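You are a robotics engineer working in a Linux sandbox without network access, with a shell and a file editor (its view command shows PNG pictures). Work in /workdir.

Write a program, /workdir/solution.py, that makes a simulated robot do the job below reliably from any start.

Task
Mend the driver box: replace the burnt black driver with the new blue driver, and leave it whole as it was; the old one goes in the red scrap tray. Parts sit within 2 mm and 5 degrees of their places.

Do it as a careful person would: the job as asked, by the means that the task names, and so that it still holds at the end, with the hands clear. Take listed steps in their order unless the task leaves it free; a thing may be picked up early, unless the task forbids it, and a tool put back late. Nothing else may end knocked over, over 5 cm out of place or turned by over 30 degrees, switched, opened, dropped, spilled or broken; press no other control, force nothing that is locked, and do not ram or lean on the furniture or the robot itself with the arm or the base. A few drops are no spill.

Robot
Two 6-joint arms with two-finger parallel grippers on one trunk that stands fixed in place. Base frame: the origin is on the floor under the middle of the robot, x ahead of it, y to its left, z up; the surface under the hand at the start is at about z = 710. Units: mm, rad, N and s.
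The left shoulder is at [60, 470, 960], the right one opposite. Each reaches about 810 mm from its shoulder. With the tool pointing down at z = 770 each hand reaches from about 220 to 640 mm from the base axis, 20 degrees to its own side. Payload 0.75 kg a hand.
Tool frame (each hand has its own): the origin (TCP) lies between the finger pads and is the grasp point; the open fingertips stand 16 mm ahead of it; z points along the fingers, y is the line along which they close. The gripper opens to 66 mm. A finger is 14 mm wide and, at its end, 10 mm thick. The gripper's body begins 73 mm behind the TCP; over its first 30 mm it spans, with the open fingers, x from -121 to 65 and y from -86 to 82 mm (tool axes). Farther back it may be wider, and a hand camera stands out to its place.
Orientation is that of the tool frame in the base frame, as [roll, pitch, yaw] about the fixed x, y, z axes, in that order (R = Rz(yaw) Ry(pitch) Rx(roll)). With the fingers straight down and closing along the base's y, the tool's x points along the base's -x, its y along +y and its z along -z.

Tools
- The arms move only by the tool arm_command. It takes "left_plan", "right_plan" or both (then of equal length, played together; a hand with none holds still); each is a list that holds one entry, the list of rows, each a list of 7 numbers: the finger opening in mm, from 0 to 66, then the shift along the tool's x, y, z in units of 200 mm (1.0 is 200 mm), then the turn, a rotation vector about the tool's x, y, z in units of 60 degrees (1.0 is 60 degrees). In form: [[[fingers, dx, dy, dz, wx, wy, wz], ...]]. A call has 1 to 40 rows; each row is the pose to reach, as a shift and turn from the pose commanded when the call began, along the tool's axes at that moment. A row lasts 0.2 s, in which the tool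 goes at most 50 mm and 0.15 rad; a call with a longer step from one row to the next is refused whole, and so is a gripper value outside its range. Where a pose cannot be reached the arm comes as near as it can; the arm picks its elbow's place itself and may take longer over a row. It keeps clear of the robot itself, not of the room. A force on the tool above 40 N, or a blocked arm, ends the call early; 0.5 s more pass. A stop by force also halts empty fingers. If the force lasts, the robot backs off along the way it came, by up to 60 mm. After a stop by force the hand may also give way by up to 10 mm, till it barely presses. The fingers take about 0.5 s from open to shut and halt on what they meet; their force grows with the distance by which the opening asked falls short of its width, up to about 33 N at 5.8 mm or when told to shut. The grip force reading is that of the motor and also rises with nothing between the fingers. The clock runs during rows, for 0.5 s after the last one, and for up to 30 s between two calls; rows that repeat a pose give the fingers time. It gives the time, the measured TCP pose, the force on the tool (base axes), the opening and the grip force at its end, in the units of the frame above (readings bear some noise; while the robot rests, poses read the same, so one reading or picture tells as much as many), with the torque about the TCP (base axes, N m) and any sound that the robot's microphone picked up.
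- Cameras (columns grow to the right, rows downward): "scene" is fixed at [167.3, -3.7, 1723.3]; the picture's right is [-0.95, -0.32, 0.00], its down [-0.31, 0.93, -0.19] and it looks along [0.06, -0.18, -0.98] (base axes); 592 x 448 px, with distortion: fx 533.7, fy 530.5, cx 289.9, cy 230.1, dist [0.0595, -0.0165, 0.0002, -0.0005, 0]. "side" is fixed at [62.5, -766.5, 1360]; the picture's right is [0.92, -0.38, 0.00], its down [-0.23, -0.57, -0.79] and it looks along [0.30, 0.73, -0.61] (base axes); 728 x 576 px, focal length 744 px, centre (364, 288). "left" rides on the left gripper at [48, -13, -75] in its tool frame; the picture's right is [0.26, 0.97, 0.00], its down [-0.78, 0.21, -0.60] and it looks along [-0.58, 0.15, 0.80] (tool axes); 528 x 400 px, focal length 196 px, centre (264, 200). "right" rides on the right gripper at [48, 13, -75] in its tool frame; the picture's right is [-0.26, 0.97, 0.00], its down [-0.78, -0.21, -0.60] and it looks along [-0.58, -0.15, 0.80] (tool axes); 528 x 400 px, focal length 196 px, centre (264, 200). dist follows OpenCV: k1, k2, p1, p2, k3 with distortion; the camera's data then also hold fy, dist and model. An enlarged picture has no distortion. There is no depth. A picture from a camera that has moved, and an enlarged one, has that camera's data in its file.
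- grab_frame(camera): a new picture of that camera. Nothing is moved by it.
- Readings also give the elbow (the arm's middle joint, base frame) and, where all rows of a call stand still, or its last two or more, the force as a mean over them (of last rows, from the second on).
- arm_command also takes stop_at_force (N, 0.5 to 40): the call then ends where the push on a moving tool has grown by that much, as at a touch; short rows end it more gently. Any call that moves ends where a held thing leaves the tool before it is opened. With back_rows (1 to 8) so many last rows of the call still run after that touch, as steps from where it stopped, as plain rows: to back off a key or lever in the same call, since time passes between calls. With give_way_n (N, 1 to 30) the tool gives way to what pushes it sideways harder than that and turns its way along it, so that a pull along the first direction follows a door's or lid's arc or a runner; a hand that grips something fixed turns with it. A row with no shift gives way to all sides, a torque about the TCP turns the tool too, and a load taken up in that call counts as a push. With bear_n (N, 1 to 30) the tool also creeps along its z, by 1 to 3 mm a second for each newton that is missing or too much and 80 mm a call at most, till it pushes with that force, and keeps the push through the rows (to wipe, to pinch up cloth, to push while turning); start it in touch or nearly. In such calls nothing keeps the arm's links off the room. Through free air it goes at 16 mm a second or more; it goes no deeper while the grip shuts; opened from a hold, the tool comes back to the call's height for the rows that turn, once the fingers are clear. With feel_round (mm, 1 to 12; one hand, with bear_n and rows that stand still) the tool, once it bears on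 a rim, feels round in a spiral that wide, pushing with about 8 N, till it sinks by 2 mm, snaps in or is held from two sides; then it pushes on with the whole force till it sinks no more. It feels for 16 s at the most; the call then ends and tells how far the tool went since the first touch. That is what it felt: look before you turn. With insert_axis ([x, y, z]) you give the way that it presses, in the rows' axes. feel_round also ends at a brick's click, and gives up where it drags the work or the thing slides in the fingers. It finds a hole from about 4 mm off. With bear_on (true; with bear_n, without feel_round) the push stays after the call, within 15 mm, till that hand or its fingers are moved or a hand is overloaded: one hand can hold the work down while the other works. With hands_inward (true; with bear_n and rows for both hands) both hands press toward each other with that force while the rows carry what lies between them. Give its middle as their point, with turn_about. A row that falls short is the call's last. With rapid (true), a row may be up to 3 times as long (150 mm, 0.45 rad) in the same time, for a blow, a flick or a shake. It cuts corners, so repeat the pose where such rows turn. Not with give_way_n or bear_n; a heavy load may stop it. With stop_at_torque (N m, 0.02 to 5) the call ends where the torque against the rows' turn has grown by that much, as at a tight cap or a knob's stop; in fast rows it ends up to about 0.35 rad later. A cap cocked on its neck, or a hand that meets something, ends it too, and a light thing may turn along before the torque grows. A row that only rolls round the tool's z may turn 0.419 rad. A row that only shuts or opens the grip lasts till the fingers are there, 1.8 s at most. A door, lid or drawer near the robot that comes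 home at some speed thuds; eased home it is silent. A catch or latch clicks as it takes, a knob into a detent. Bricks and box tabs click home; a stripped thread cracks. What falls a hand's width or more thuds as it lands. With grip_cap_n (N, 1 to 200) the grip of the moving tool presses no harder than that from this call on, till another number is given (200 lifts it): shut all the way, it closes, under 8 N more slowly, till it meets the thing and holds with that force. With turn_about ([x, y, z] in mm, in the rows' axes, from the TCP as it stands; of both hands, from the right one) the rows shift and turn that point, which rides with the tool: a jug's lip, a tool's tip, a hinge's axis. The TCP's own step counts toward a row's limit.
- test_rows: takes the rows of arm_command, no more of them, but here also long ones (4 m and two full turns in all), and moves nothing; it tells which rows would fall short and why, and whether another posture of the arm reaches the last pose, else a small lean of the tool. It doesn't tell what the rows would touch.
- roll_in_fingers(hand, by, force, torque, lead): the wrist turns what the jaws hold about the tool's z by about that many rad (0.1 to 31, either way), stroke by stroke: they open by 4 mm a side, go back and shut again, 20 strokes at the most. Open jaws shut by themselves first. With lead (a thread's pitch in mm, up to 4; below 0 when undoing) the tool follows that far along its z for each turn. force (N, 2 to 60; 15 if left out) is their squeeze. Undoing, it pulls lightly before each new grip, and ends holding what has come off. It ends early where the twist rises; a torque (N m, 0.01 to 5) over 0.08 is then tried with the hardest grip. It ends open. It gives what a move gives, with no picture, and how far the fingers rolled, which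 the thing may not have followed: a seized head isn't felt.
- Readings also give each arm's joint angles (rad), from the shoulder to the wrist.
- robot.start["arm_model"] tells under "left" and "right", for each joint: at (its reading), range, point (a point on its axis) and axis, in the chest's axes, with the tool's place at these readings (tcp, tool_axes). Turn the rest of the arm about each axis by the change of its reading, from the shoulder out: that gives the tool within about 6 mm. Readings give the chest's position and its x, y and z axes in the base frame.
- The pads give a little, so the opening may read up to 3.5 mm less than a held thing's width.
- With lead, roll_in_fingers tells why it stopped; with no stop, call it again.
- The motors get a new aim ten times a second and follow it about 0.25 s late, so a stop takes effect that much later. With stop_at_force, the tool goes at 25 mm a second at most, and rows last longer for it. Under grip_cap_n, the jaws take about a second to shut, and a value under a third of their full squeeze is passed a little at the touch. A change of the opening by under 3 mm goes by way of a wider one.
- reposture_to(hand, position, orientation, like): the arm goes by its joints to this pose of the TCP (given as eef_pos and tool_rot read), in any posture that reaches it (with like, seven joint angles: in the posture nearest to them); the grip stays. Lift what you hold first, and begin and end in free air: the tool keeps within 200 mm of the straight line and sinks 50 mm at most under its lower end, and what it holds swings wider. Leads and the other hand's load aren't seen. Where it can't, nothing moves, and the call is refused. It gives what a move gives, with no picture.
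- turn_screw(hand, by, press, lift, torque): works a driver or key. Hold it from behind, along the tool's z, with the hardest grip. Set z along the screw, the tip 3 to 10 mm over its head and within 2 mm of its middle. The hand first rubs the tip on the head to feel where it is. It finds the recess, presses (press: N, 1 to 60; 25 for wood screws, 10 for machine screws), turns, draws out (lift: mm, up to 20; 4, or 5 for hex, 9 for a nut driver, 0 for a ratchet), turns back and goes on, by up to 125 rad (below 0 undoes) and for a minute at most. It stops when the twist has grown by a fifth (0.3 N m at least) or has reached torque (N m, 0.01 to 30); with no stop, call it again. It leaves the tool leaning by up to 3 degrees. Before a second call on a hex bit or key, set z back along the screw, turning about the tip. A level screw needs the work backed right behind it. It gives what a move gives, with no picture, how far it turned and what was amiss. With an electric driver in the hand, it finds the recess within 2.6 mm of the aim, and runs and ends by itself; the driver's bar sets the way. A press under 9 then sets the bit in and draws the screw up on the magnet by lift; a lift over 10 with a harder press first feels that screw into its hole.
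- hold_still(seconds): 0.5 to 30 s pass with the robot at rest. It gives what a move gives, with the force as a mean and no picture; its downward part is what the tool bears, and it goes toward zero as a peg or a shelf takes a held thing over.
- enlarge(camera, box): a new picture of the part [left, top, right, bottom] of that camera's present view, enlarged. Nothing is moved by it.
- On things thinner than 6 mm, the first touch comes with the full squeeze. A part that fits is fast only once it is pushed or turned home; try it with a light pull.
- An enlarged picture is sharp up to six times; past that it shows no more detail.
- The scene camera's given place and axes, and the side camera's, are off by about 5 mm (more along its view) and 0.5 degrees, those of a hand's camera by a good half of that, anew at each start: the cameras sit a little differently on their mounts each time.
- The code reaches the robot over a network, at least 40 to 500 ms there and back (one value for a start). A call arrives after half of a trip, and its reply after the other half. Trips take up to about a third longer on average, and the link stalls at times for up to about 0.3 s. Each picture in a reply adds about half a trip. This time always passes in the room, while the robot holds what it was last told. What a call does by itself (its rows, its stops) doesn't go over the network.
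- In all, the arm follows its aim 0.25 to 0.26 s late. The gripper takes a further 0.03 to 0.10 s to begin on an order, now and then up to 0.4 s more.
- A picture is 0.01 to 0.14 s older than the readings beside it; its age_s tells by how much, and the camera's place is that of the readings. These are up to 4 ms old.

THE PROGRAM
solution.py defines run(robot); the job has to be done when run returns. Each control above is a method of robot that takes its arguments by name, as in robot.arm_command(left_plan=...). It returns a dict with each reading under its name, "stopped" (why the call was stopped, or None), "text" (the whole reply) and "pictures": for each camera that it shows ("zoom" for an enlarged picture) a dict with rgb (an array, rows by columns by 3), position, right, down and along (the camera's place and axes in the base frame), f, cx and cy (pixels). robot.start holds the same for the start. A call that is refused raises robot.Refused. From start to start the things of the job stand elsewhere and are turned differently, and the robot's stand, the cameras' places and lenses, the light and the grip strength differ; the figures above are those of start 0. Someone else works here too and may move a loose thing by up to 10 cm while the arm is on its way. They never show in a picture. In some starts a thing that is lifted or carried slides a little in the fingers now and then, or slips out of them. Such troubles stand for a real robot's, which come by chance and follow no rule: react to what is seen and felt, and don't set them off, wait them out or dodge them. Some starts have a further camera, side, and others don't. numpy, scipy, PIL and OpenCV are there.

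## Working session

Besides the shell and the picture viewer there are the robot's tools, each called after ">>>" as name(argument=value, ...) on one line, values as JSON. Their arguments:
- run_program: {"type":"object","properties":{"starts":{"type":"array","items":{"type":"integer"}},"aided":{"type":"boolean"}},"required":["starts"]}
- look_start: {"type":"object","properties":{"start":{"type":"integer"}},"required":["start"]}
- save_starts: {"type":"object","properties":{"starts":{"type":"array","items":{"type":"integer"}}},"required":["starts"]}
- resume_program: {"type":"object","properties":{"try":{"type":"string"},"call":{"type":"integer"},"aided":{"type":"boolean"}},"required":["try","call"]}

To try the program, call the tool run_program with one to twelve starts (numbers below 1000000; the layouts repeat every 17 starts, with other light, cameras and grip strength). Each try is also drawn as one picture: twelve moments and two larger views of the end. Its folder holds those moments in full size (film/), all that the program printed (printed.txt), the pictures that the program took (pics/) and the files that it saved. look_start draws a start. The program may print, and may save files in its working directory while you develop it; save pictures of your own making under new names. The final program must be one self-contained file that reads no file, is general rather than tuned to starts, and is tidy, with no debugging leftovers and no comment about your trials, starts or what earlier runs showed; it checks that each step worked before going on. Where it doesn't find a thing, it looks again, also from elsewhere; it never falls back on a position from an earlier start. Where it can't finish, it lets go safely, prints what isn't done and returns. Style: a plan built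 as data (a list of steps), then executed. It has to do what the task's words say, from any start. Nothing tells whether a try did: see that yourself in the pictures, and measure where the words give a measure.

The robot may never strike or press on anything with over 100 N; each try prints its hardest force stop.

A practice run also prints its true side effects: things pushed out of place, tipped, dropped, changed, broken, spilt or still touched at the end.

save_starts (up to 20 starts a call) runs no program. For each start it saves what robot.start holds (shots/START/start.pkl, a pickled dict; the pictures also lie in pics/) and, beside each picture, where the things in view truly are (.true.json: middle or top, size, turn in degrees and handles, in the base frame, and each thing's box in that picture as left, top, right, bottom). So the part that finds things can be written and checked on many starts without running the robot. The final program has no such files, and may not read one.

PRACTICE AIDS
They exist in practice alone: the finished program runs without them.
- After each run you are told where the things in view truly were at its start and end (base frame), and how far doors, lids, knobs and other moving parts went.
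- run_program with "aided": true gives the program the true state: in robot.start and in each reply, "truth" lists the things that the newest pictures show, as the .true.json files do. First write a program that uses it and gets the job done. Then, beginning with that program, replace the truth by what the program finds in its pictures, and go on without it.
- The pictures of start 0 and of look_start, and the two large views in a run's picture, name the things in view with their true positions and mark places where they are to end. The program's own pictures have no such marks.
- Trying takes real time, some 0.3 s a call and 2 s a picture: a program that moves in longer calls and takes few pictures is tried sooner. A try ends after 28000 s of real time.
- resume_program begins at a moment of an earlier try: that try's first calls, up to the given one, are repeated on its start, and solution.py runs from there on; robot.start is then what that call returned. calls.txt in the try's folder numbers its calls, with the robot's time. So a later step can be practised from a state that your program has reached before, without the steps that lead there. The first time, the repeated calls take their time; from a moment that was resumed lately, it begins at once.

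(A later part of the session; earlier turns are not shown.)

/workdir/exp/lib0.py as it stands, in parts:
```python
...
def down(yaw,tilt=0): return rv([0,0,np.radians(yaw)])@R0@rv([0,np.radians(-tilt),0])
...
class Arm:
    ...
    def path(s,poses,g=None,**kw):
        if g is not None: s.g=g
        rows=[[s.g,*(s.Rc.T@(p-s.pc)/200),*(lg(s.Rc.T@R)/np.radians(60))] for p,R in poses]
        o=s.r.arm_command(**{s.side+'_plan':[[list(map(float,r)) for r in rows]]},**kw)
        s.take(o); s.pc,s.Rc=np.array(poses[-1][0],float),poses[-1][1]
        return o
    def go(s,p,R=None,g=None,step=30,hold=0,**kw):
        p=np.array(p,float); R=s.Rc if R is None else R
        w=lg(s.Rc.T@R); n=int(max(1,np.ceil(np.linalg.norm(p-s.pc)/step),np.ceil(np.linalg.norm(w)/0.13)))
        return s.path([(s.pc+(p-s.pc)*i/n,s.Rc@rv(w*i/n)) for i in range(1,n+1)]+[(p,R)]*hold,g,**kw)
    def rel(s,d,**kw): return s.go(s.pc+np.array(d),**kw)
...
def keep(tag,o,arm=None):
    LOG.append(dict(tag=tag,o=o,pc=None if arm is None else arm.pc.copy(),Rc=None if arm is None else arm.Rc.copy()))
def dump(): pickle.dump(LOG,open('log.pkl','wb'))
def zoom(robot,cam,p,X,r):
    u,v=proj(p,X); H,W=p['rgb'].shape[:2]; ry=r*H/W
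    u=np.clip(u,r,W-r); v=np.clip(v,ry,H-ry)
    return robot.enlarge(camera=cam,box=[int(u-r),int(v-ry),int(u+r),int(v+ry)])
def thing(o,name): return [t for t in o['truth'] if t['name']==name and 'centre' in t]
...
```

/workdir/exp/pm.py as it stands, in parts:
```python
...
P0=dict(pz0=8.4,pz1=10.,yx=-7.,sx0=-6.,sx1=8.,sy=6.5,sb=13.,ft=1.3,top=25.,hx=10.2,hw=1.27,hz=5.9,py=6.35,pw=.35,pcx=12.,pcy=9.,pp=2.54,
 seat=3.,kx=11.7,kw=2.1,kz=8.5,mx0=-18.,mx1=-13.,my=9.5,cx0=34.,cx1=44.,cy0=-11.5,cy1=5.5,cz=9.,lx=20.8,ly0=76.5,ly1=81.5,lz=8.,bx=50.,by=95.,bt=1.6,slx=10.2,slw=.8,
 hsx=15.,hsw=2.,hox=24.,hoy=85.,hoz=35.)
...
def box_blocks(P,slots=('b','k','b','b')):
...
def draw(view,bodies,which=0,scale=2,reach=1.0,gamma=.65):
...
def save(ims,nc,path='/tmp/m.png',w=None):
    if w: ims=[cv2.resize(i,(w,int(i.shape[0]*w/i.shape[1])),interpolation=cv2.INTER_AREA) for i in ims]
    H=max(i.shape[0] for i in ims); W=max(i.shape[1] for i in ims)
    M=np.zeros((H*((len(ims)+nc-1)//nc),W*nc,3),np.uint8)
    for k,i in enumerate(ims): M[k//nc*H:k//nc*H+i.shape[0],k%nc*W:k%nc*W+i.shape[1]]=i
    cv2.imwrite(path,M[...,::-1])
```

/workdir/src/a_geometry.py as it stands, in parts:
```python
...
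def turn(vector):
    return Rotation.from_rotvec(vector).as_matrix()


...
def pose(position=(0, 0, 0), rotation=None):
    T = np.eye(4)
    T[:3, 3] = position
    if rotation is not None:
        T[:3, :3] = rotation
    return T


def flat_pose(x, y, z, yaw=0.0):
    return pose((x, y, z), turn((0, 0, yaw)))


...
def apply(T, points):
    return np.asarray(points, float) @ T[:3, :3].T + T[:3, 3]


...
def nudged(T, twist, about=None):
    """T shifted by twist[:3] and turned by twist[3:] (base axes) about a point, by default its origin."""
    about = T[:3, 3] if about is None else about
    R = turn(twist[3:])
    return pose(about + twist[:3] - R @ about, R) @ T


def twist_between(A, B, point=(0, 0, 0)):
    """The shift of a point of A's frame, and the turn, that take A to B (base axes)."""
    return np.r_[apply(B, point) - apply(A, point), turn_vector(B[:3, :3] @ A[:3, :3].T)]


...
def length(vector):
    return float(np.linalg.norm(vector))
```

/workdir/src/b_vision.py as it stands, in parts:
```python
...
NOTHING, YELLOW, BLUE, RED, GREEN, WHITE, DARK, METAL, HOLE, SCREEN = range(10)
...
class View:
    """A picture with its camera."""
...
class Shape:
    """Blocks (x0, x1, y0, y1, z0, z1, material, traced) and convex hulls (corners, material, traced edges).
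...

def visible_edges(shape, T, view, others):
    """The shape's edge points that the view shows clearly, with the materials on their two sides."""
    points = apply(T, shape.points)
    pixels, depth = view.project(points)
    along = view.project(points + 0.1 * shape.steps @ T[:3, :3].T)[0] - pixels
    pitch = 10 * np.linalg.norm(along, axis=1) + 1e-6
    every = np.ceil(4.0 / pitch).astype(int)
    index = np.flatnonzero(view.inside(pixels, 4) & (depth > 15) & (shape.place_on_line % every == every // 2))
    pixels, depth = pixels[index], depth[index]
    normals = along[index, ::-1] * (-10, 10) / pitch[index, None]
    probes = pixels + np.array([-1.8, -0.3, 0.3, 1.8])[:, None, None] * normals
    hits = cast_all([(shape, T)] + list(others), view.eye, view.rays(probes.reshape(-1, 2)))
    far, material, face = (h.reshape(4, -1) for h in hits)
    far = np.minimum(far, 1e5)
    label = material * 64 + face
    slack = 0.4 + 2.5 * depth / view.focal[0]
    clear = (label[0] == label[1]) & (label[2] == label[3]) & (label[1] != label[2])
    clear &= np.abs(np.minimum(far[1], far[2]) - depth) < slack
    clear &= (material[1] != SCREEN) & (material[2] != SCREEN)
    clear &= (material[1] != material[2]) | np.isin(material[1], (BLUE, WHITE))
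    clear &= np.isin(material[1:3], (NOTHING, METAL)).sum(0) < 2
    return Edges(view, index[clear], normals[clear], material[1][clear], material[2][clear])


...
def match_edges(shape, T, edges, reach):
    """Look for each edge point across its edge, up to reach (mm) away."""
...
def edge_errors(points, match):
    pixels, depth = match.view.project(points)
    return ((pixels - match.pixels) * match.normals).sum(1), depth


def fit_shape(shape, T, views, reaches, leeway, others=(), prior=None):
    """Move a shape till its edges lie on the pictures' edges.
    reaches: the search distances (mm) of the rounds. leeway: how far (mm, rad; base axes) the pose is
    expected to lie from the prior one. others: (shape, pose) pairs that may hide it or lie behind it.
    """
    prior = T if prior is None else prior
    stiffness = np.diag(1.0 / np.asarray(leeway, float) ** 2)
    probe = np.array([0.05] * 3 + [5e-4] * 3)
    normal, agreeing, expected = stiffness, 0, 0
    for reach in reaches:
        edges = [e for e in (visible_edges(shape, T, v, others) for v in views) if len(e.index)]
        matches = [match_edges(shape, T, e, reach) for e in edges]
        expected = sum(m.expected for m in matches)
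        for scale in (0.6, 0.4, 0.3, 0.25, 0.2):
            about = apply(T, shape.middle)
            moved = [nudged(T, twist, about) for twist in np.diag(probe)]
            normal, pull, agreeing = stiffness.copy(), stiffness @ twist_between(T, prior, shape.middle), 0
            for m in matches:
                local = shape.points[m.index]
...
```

View /tmp/m.png

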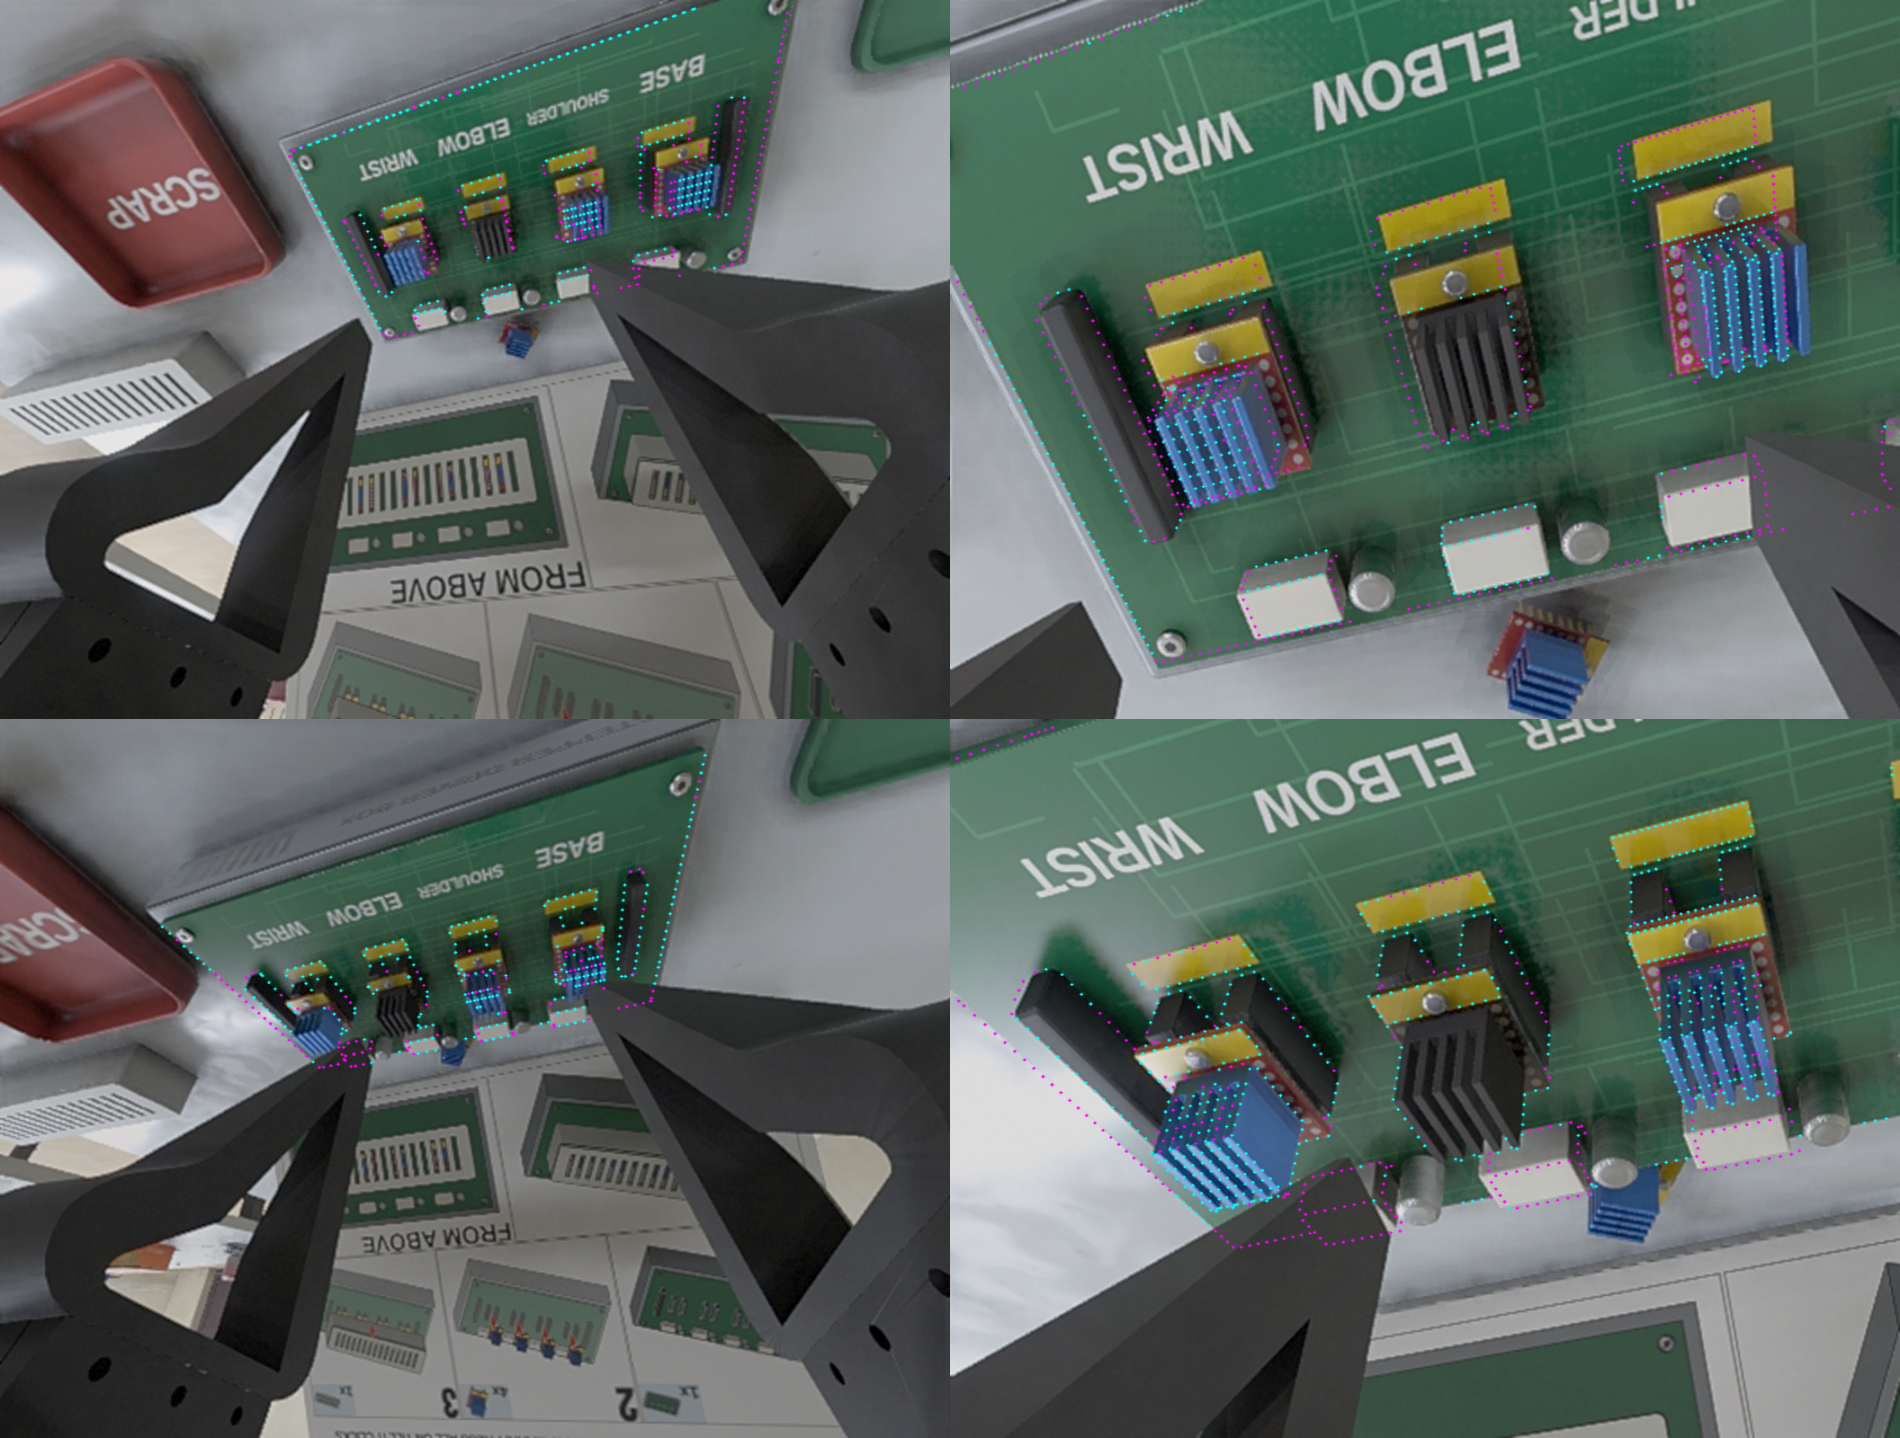

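```bash
cd /workdir; python3 - <<'E'
s=open('src/b_vision.py').read()
s=s.replace('''def visible_edges(shape, T, view, others):
    """The shape's edge points that the view shows clearly, with the materials on their two sides."""''','''def visible_edges(shape, T, view, others, creases=True):
    """The shape's edge points that the view shows clearly, with the materials on their two sides.

    Creases, the edges within one material, are easily mistaken for one another from afar.
    """''')
s=s.replace("| np.isin(material[1], (BLUE, WHITE))","| (np.isin(material[1], (BLUE, WHITE)) & creases)")
s=s.replace("visible_edges(shape, T, v, others) for v","visible_edges(shape, T, v, others, reach <= 1) for v")
open('src/b_vision.py','w').write(s)
E
cat > exp/ba.py <<'E'
def bundle(build,P,keys,obs,reaches=(1.,.8,.6,.5),sig=.5,verbose=True):
    """obs: list of dict(views,T,arg,others)"""
    P=dict(P); Pi=dict(P)
    for reach in reaches:
        nk=len(keys); n=nk+6*len(obs); H=np.zeros((n,n)); g=np.zeros(n)
        for j,o in enumerate(obs):
            sh=build(P,o.get('arg')); T=o['T']
            dP=[]
            for k in keys:
                s2=build({**P,k:P[k]+1e-3},o.get('arg')); l=s2.lines
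                dP.append((l[sh.line_of,0]+sh.share[:,None]*(l[sh.line_of,1]-l[sh.line_of,0])-sh.points)/1e-3)
            about=apply(T,sh.middle); probe=np.array([.05]*3+[5e-4]*3)
            idx=np.r_[np.arange(nk),nk+6*j+np.arange(6)]
            for v in o['views']:
                e=visible_edges(sh,T,v,o.get('others',()),o.get('creases',True))
                if not len(e.index): continue
                m=match_edges(sh,T,e,reach); X=sh.points[m.index]
                err,dep=edge_errors(apply(T,X),m)
                J=[(edge_errors(apply(T,X+.02*d[m.index]),m)[0]-err)/.02 for d in dP]
                J+=[(edge_errors(apply(nudged(T,t,about),X),m)[0]-err)/p for t,p in zip(np.diag(probe),probe)]
                J=np.stack(J,1); pm=v.focal[0]/dep
                w=m.weights/(1+(err/np.maximum(.7,.5*reach*pm))**2)**2/(1+(.15*pm)**2)
                H[np.ix_(idx,idx)]+=J.T@(J*w[:,None]); g[idx]-=J.T@(w*err)
            H[idx[nk:],idx[nk:]]+=np.array([.01]*3+[100]*3)
        H[np.arange(nk),np.arange(nk)]+=1/sig**2; g[:nk]+=np.array([Pi[k]-P[k] for k in keys])/sig**2
        d=np.linalg.solve(H,g); sd=np.sqrt(np.diag(np.linalg.inv(H)))
        for j,o in enumerate(obs): o['T']=nudged(o['T'],d[nk+6*j:nk+6*j+6],apply(o['T'],build(P,o.get('arg')).middle))
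        for k,x in zip(keys,d): P[k]+=x
    if verbose: print('  '.join(f'{k}={P[k]:.2f}({s:.2f})' for k,s in zip(keys,sd)))
    return P
E
cat > exp/t1.py <<'E'
import pickle,time
for f in ('src/a_geometry.py','src/b_vision.py','exp/pm.py','exp/ba.py'): exec(open(f).read())
np.set_printoptions(precision=2,suppress=True,linewidth=200)
L=pickle.load(open('runs/006_start7/log.pkl','rb'))
box=Shape(box_blocks(P0))
obs=[]
for i,l in enumerate(L):
    if l['tag'].startswith('view') and not l['tag'].endswith('_z') or l['tag']=='pre':
        vs=[View(l['o']['pictures']['right']),View(L[i+1]['o']['pictures']['zoom'])]
        T0=flat_pose(402,-63,752); t=time.time()
        f=fit_shape(box,T0,vs[:1],(12,8,5,3),[10]*3+[.1]*3)
        f=fit_shape(box,f.pose,vs,(2,1.2,.6),[10]*3+[.1]*3)
        d=twist_between(T0,f.pose); print(l['tag'],d[:3],np.degrees(d[3:]),round(f.share,2),f.count,f.spread[:3],round(time.time()-t,2))
        obs.append(dict(views=vs,T=f.pose))
L5=pickle.load(open('runs/005_start7/log.pkl','rb'))
for cam in ('scene','side'):
    vs=[View(l['o']['pictures']['zoom']) for l in L5 if l['tag']==cam][1:]
    f=fit_shape(box,T0,vs,(12,8,5,3,2,1.2,.6),[10]*3+[.02]*3)
    d=twist_between(T0,f.pose); print(cam,d[:3],np.degrees(d[3:]),round(f.share,2),f.count)
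    obs.append(dict(views=vs,T=f.pose))
keys='pz0 pz1 yx sx0 sx1 sy sb ft top pcx pcy kx kw kz mx0 mx1 my cx0 cx1 cy0 cy1 cz lx ly0 ly1 lz bx by'.split()
P=bundle(lambda P,a:Shape(box_blocks(P)),P0,keys,obs,(2,1.5,1,.8,.6,.5,.5),sig=1)
box=Shape(box_blocks(P)); pickle.dump(P,open('/tmp/P.pkl','wb'))
save([draw(obs[j]['views'][1],[(box,obs[j]['T'])]) for j in (4,7,8,9)],2,w=950)
E
python3 exp/t1.py
```

```text
view0 [0.35 8.75 0.34] [1.66 0.36 0.47] 0.64 769 [0.03 0.03 0.1 ] 0.56
view1 [0.17 7.28 1.02] [1.98 0.39 0.47] 0.72 1029 [0.03 0.02 0.07] 0.47
view2 [-1.81  6.26 -0.47] [1.39 0.9  0.56] 0.71 896 [0.07 0.04 0.07] 0.37
view3 [0.37 8.29 1.03] [2.14 0.21 0.57] 0.51 691 [0.04 0.03 0.08] 0.38
view4 [-0.68  9.21  0.55] [ 2.02 -0.01  0.48] 0.72 976 [0.02 0.04 0.06] 0.33
view5 [-1.77  5.88 -0.43] [1.67 0.56 0.5 ] 0.68 797 [0.03 0.04 0.09] 0.32
view6 [0.32 6.27 0.98] [1.95 0.03 0.4 ] 0.72 1415 [0.03 0.02 0.04] 0.64
pre [0.52 5.74 0.77] [1.69 0.32 0.3 ] 0.68 1246 [0.03 0.01 0.03] 0.52
scene [-2.58  1.49  6.65] [-0.12  0.76  0.5 ] 0.7 942
side [-14.37 -18.52   5.23] [-0.88 -1.96 -0.22] 0.59 1483
pz0=8.40(0.03)  pz1=9.91(0.03)  yx=-6.84(0.02)  sx0=-5.85(0.02)  sx1=7.96(0.03)  sy=6.46(0.01)  sb=13.38(0.06)  ft=1.35(0.01)  top=24.75(0.03)  pcx=11.95(0.02)  pcy=9.01(0.01)  kx=11.49(0.02)  kw=2.31(0.02)  kz=8.53(0.30)  mx0=-18.12(0.02)  mx1=-12.94(0.02)  my=9.60(0.02)  cx0=33.16(0.02)  cx1=43.04(0.03)  cy0=-13.00(0.02)  cy1=3.89(0.02)  cz=8.75(0.04)  lx=20.31(0.04)  ly0=76.49(0.06)  ly1=80.71(0.04)  lz=8.21(0.06)  bx=49.74(0.02)  by=94.54(0.03)
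```

View /tmp/m.png

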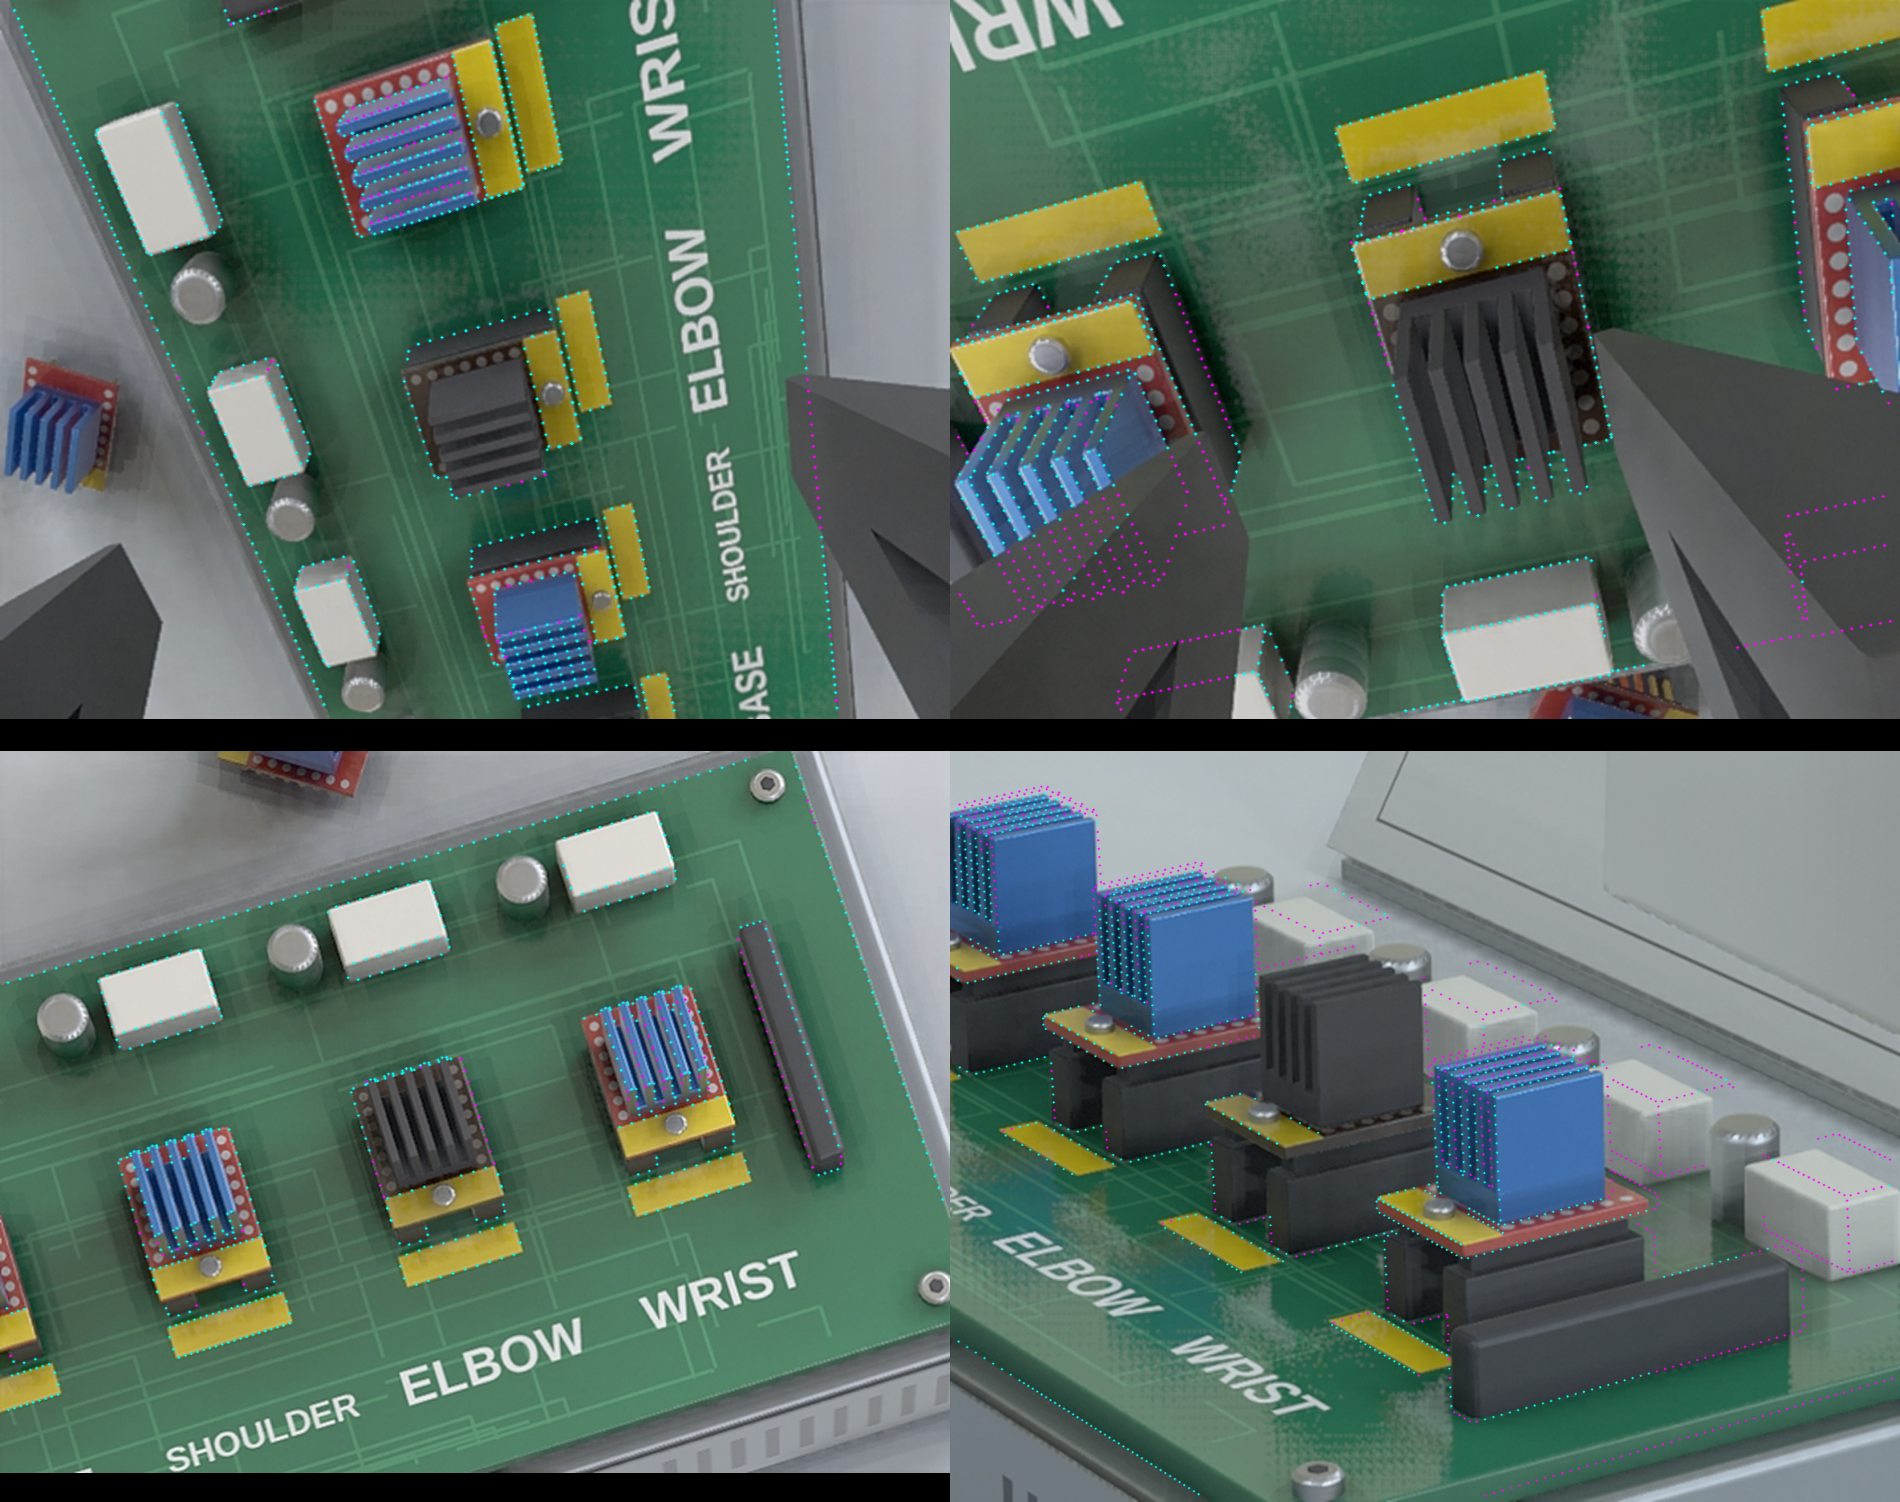

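```bash
cd /workdir; cat > src/d_kinematics.py <<'E'
# ---------------------------------------------------------------- the arms' kinematics


class Chain:
    """The six working joints of an arm, from the robot's own arm model."""

    def __init__(self, start, side):
        model = start["arm_model"][side]
        chest = pose(start["chest position"], np.array(start["chest axes"], float).T)
        self.used = [i for i, axis in enumerate(model["axis"]) if any(axis)]
        self.zero = np.array(model["at"])[self.used]
        self.limits = np.array(model["range"])[self.used]
        self.points = apply(chest, np.array(model["point"])[self.used])
        self.axes = np.array(model["axis"])[self.used] @ chest[:3, :3].T
        self.axes /= np.linalg.norm(self.axes, axis=1, keepdims=True)
        self.tool = chest @ pose(model["tcp"], Rotation.from_matrix(np.array(model["tool_axes"]).T).as_matrix())
        self.shoulder = self.points[1]
        self.upper_arm = length(self.points[2] - self.points[1])
        self.forearm = length(self.points[4] - self.points[2])
        self.hand = length(self.tool[:3, 3] - self.points[4])

    def forward(self, joints):
        """The tool's pose and its Jacobian (mm, rad)."""
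        T, axes, points = np.eye(4), [], []
        for point, axis, R in zip(self.points, self.axes, turn(self.axes * (joints - self.zero)[:, None])):
            axes.append(T[:3, :3] @ axis)
            points.append(apply(T, point))
            T = T @ pose(point - R @ point, R)
        T = T @ self.tool
        return T, np.hstack([np.cross(axes, T[:3, 3] - points), axes]).T

    def solve(self, T, joints, rounds=12):
        """Joint angles near the given ones for a tool pose, and how far (mm) they miss it."""
        scale = np.array([1, 1, 1, 200, 200, 200.0])
        for _ in range(rounds):
            now, J = self.forward(joints)
            miss, J = twist_between(now, T) * scale, J * scale[:, None]
            if length(miss) < 0.005:
                break
            step = np.linalg.solve(J.T @ J + 4.0 * np.eye(6), J.T @ miss)
            joints = joints + step / max(1.0, np.abs(step).max() / 0.5)
        return joints, length(miss)


E
cat > exp/t2.py <<'E'
import pickle,time
for f in ('src/a_geometry.py','src/d_kinematics.py'): exec(open(f).read())
np.set_printoptions(precision=1,suppress=True,linewidth=200)
st=pickle.load(open('shots/7/start.pkl','rb')); C=Chain(st,'right'); print(C.upper_arm,C.forearm,C.hand)
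for run in ('005','006'):
  L=pickle.load(open(f'runs/{run}_start7/log.pkl','rb'))
  for l in L:
    o=l['o']
    if l['pc'] is None or 'right_eef_pos' not in o: continue
    q=np.array(o['right_joint angles'])[C.used]; T=pose(o['right_eef_pos'],Rotation.from_euler('xyz',o['right_tool_rot']).as_matrix())
    qm,_=C.solve(T,q); qc,_=C.solve(pose(l['pc'],l['Rc']),q)
    print(l['tag'],twist_between(C.forward(q)[0],T)[:3],(qm-q)*1e3,'lag',(qm-qc)*1e3,'q',qm*1e3)
  print(list(L[0]['o']))
E
python3 exp/t2.py
```

```text
305.86809290360765 300.04948489781344 199.70943893604732
above [-0.7  0.5  0.6] [ 1.5 -1.5  0.6  0.5  0.3  1.2] lag [ -3.  -21.7  32.8  -4.  -16.9   8.3] q [ 868.5  721.5 1133.6   -4.5 1281.3 -691.8]
above [ 0.  -0.2  0.1] [ 0.2 -1.   1.3 -1.4 -0.6  0.3] lag [ -2.3 -11.7  -1.9  -3.9   9.2   2.3] q [ 869.2  783.  1142.3   -4.4 1212.4 -697.7]
fix [-0.6  0.  -0.4] [ 1.   0.7  0.1 -0.5  1.   0.8] lag [-3.1 -6.9 -6.5 -3.  11.1 -0.8] q [ 872.   796.7 1145.1   -3.5 1198.  -697.2]
fix [ 0.1 -0.3  0.2] [-0.4 -1.   1.4 -0.5 -0.5  0.4] lag [-3.  -2.9 -7.7 -3.   8.3 -1.7] q [ 872.6  797.  1146.4   -3.5 1196.5 -697.6]
fix [0.1 0.1 0.6] [ 0.2 -1.8  1.3 -0.5 -1.6  0.9] lag [-2.4  0.3 -7.1 -3.   4.4 -1.1] q [ 873.2  796.2 1148.3   -3.5 1195.4 -697.1]
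down [-0.1  0.2  0.3] [ 0.2 -1.3  1.5  0.8 -1.9  0.6] lag [ -2.4  -5.2 -13.8  -1.6  15.1  -1.5] q [ 873.2  855.7 1160.5   -2.2 1122.1 -697.4]
grip [-0.7  0.1 -0.1] [ 0.5 -0.8  2.   1.9 -0.6 -1. ] lag [  0.9  -4.8 -11.3   0.5  16.5  -3.1] q [ 876.5  856.2 1163.    -0.1 1123.4 -699. ]
pull [-0.7  0.1 -0.1] [ 0.5 -0.8  2.   1.9 -0.6 -1. ] lag [  0.9   2.2 -10.4   0.5   8.5  -3.1] q [ 876.5  856.2 1163.    -0.1 1123.4 -699. ]
pull [-0.8  0.1  0. ] [ 0.6 -1.2  2.4  1.9 -0.6 -0.9] lag [ 1.1  8.7 -8.8  0.5  0.4 -2.9] q [ 876.6  855.8 1163.4   -0.1 1123.4 -698.9]
pull [-0.3  0.6  0.3] [ 0.6 -1.2  1.4  1.9 -2.6 -0.9] lag [ 1.1 15.5 -7.4  0.5 -7.7 -2.9] q [ 876.6  855.8 1163.4   -0.1 1123.4 -698.9]
pull [-0.4  0.5  0.4] [ 1.1 -0.8  0.2  0.5 -0.3  0.2] lag [  1.6  22.6  -7.1  -0.9 -13.7  -1.8] q [ 877.1  856.2 1162.2   -1.5 1125.7 -697.8]
pull [-0.6  0.3 -0.7] [ 1.   1.4 -0.3  0.9  0.2 -2.1] lag [  1.4  29.4  -6.8  -0.5 -16.5  -2.1] q [ 877.   856.4 1160.7   -1.1 1131.2 -698.1]
pull [ 0.2 -0.3  0.1] [-0.8 -0.3  0.   0.6  0.5 -1.8] lag [  1.6  34.2  -8.5  -0.8 -14.6  -1.8] q [ 877.2  854.7 1157.    -1.4 1141.5 -697.8]
pull [-0.2 -0.6 -0.3] [-0.6 -0.2  1.6  0.5  0.4  0.6] lag [  1.9  38.6  -6.7  -1.  -14.3  -1.4] q [ 877.4  852.8 1156.6   -1.5 1150.4 -697.4]
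pull [-0.2 -0.1  0.6] [ 0.1 -2.4  2.4  0.  -0.7  0.5] lag [  2.6  41.6  -3.5  -1.4 -17.   -1.5] q [ 878.1  849.6 1157.4   -2.  1156.3 -697.5]
pull [-0.6 -0.6 -0.8] [ 0.3  0.4  2.3 -0.4 -0.1  0.1] lag [  2.8  44.5  -3.9   0.1 -13.2   3.1] q [ 878.3  846.4 1154.3   -0.4 1168.9 -692.9]
pull [0.1 0.2 0.5] [ 0.4 -1.8  1.7 -1.  -2.2  0.5] lag [ 2.9 35.4 -1.7 -0.5 -4.1  1.5] q [ 878.4  831.2 1153.7   -1.  1186.8 -694.5]
pull [ 0.  -0.3 -0.1] [ 0.2 -1.1  2.4 -1.4 -1.9  0.5] lag [ 2.6 35.9  2.1 -0.9 -4.9  1.5] q [ 878.2  825.9 1154.4   -1.4 1195.1 -694.5]
pull [-0.1 -0.3  0.4] [ 0.  -0.9  0.2 -0.9  1.6  0.2] lag [ 2.5 36.9  3.2 -0.3 -1.3  1.2] q [ 878.   821.1 1152.2   -0.9 1207.6 -694.8]
pull [-0.4  0.1 -0.3] [ 0.3  0.4  0.4  1.3  0.  -0.5] lag [ 0.8 41.8 -0.1 -0.1 -0.1 -0.5] q [ 876.3  820.4 1145.4   -0.7 1218.  -696.5]
pull [-0.9 -0.1 -0.4] [ 0.8  0.2  1.1  1.3  1.5 -0.1] lag [ 1.2 40.1  2.4 -0.1 -0.9 -0.1] q [ 876.8  813.2 1144.1   -0.7 1226.5 -696.1]
up [-0.4  0.3 -0.3] [ 1.   0.6 -0.2 -0.2  0.1  0.4] lag [ 1.4 39.   3.9 -1.7 -2.6  0.4] q [ 877.   754.6 1078.8   -2.2 1349.1 -695.6]
['stopped', 'text', '2.97 times; it has an f, cx and cy of its own', 'truth', 'pictures']
['stopped', 'text', 'taken', 'truth', 'pictures']
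```

```bash
cd /workdir; cat > exp/e3.py <<'E'
def run(robot):
    L=Arm(robot,'left'); A=Arm(robot,'right'); C=Chain(robot.start,'right')
    h=np.array(thing(robot.start,'white slotted hood')[0]['centre'])
    keep('start',{k:v for k,v in robot.start.items()})
    L.go([330,330,1000])
    for B,p in ((A,[430,-300,800]),(L,[430,290,800])):
        B.go(np.array(p)+[-30,0,100],down(-60 if B is A else 60)); B.go(p)
        for g in (66,30,13):
            keep('finger_r',B.rel([0,0,0],g=g,hold=3),B)
            keep('finger',robot.grab_frame(camera=B.side),B)
            keep('finger_z',robot.enlarge(camera=B.side,box=[150,100,390,282]),B)
            keep('finger_z',robot.enlarge(camera=B.side,box=[210,130,330,221]),B)
        B.rel([0,0,0],g=66)
        for cam in ('side','scene'):
            keep('hand_'+cam,zoom(robot,cam,robot.start['pictures'][cam],B.p+[0,0,70],130),B)
    L.go([330,330,1000],down(0))
    A.go([380,-200,900],down(0))
    A.go(h+[0,-19,75],down(0))
    qc,_=C.solve(pose(A.pc,A.Rc),A.q[C.used])
    for j,s in ((0,.002),(1,.007),(2,.006),(4,.005),(3,.003),(5,.003)):
        for d in [1]*6+[-1]*12+[1]*6:
            qc=qc+np.eye(6)[j]*s*d; T=C.forward(qc)[0]
            keep('j%d'%j,A.path([(T[:3,3],T[:3,:3])]),A)
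            keep('pic',robot.grab_frame(camera='right'),A)
    for i in range(4):
        keep('wait',robot.hold_still(seconds=3),A)
    dump()
E
cat src/a_geometry.py src/d_kinematics.py exp/lib0.py exp/e3.py > solution.py
```

```text
(no output)
```

>>> run_program(starts=[14], aided=true)

```text
start 14: the program ran to its end; ended at 262 s after 330 calls; force stops 0; side effects: none; picture: runs/007_start14/film.png
truly, at the start (base frame, mm): blue driver middle [405.0, -3.0, 768.0], turned -90.0 degrees; blue driver middle [405.0, -41.0, 768.0], turned -90.0 degrees; blue driver middle [463.0, 144.0, 722.0], turned -170.0 degrees; blue driver middle [405.0, -117.0, 768.0], turned -90.0 degrees; white slotted hood middle [405.0, -60.0, 770.0], turned -90.0 degrees; burnt black driver middle [405.0, -79.0, 768.0], turned -90.0 degrees; red scrap tray top [355.0, -260.0, 714.0], turned -90.0 degrees; red scrap tray middle [355.0, -260.0, 722.0], turned -90.0 degrees; stepper driver box middle [405.0, -60.0, 736.0], turned -90.0 degrees; leaflet middle [658.0, -169.0, 843.0], turned -91.0 degrees; green spares tray middle [355.0, 130.0, 714.0], turned -90.0 degrees
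truly, at the end (base frame, mm): blue driver middle [405.0, -3.0, 768.0], turned -90.0 degrees; blue driver middle [405.0, -41.0, 768.0], turned -90.0 degrees; blue driver middle [463.0, 144.0, 722.0], turned -170.0 degrees; blue driver middle [405.0, -117.0, 768.0], turned -90.0 degrees; white slotted hood middle [405.0, -60.0, 770.0], turned -90.0 degrees; burnt black driver middle [405.0, -79.0, 768.0], turned -90.0 degrees; red scrap tray top [355.0, -260.0, 714.0], turned -90.0 degrees; stepper driver box middle [405.0, -60.0, 736.0], turned -90.0 degrees; red scrap tray middle [355.0, -260.0, 722.0], turned -90.0 degrees; green spares tray middle [355.0, 130.0, 714.0], turned -90.0 degrees; leaflet middle [658.0, -169.0, 843.0], turned -91.0 degrees
```

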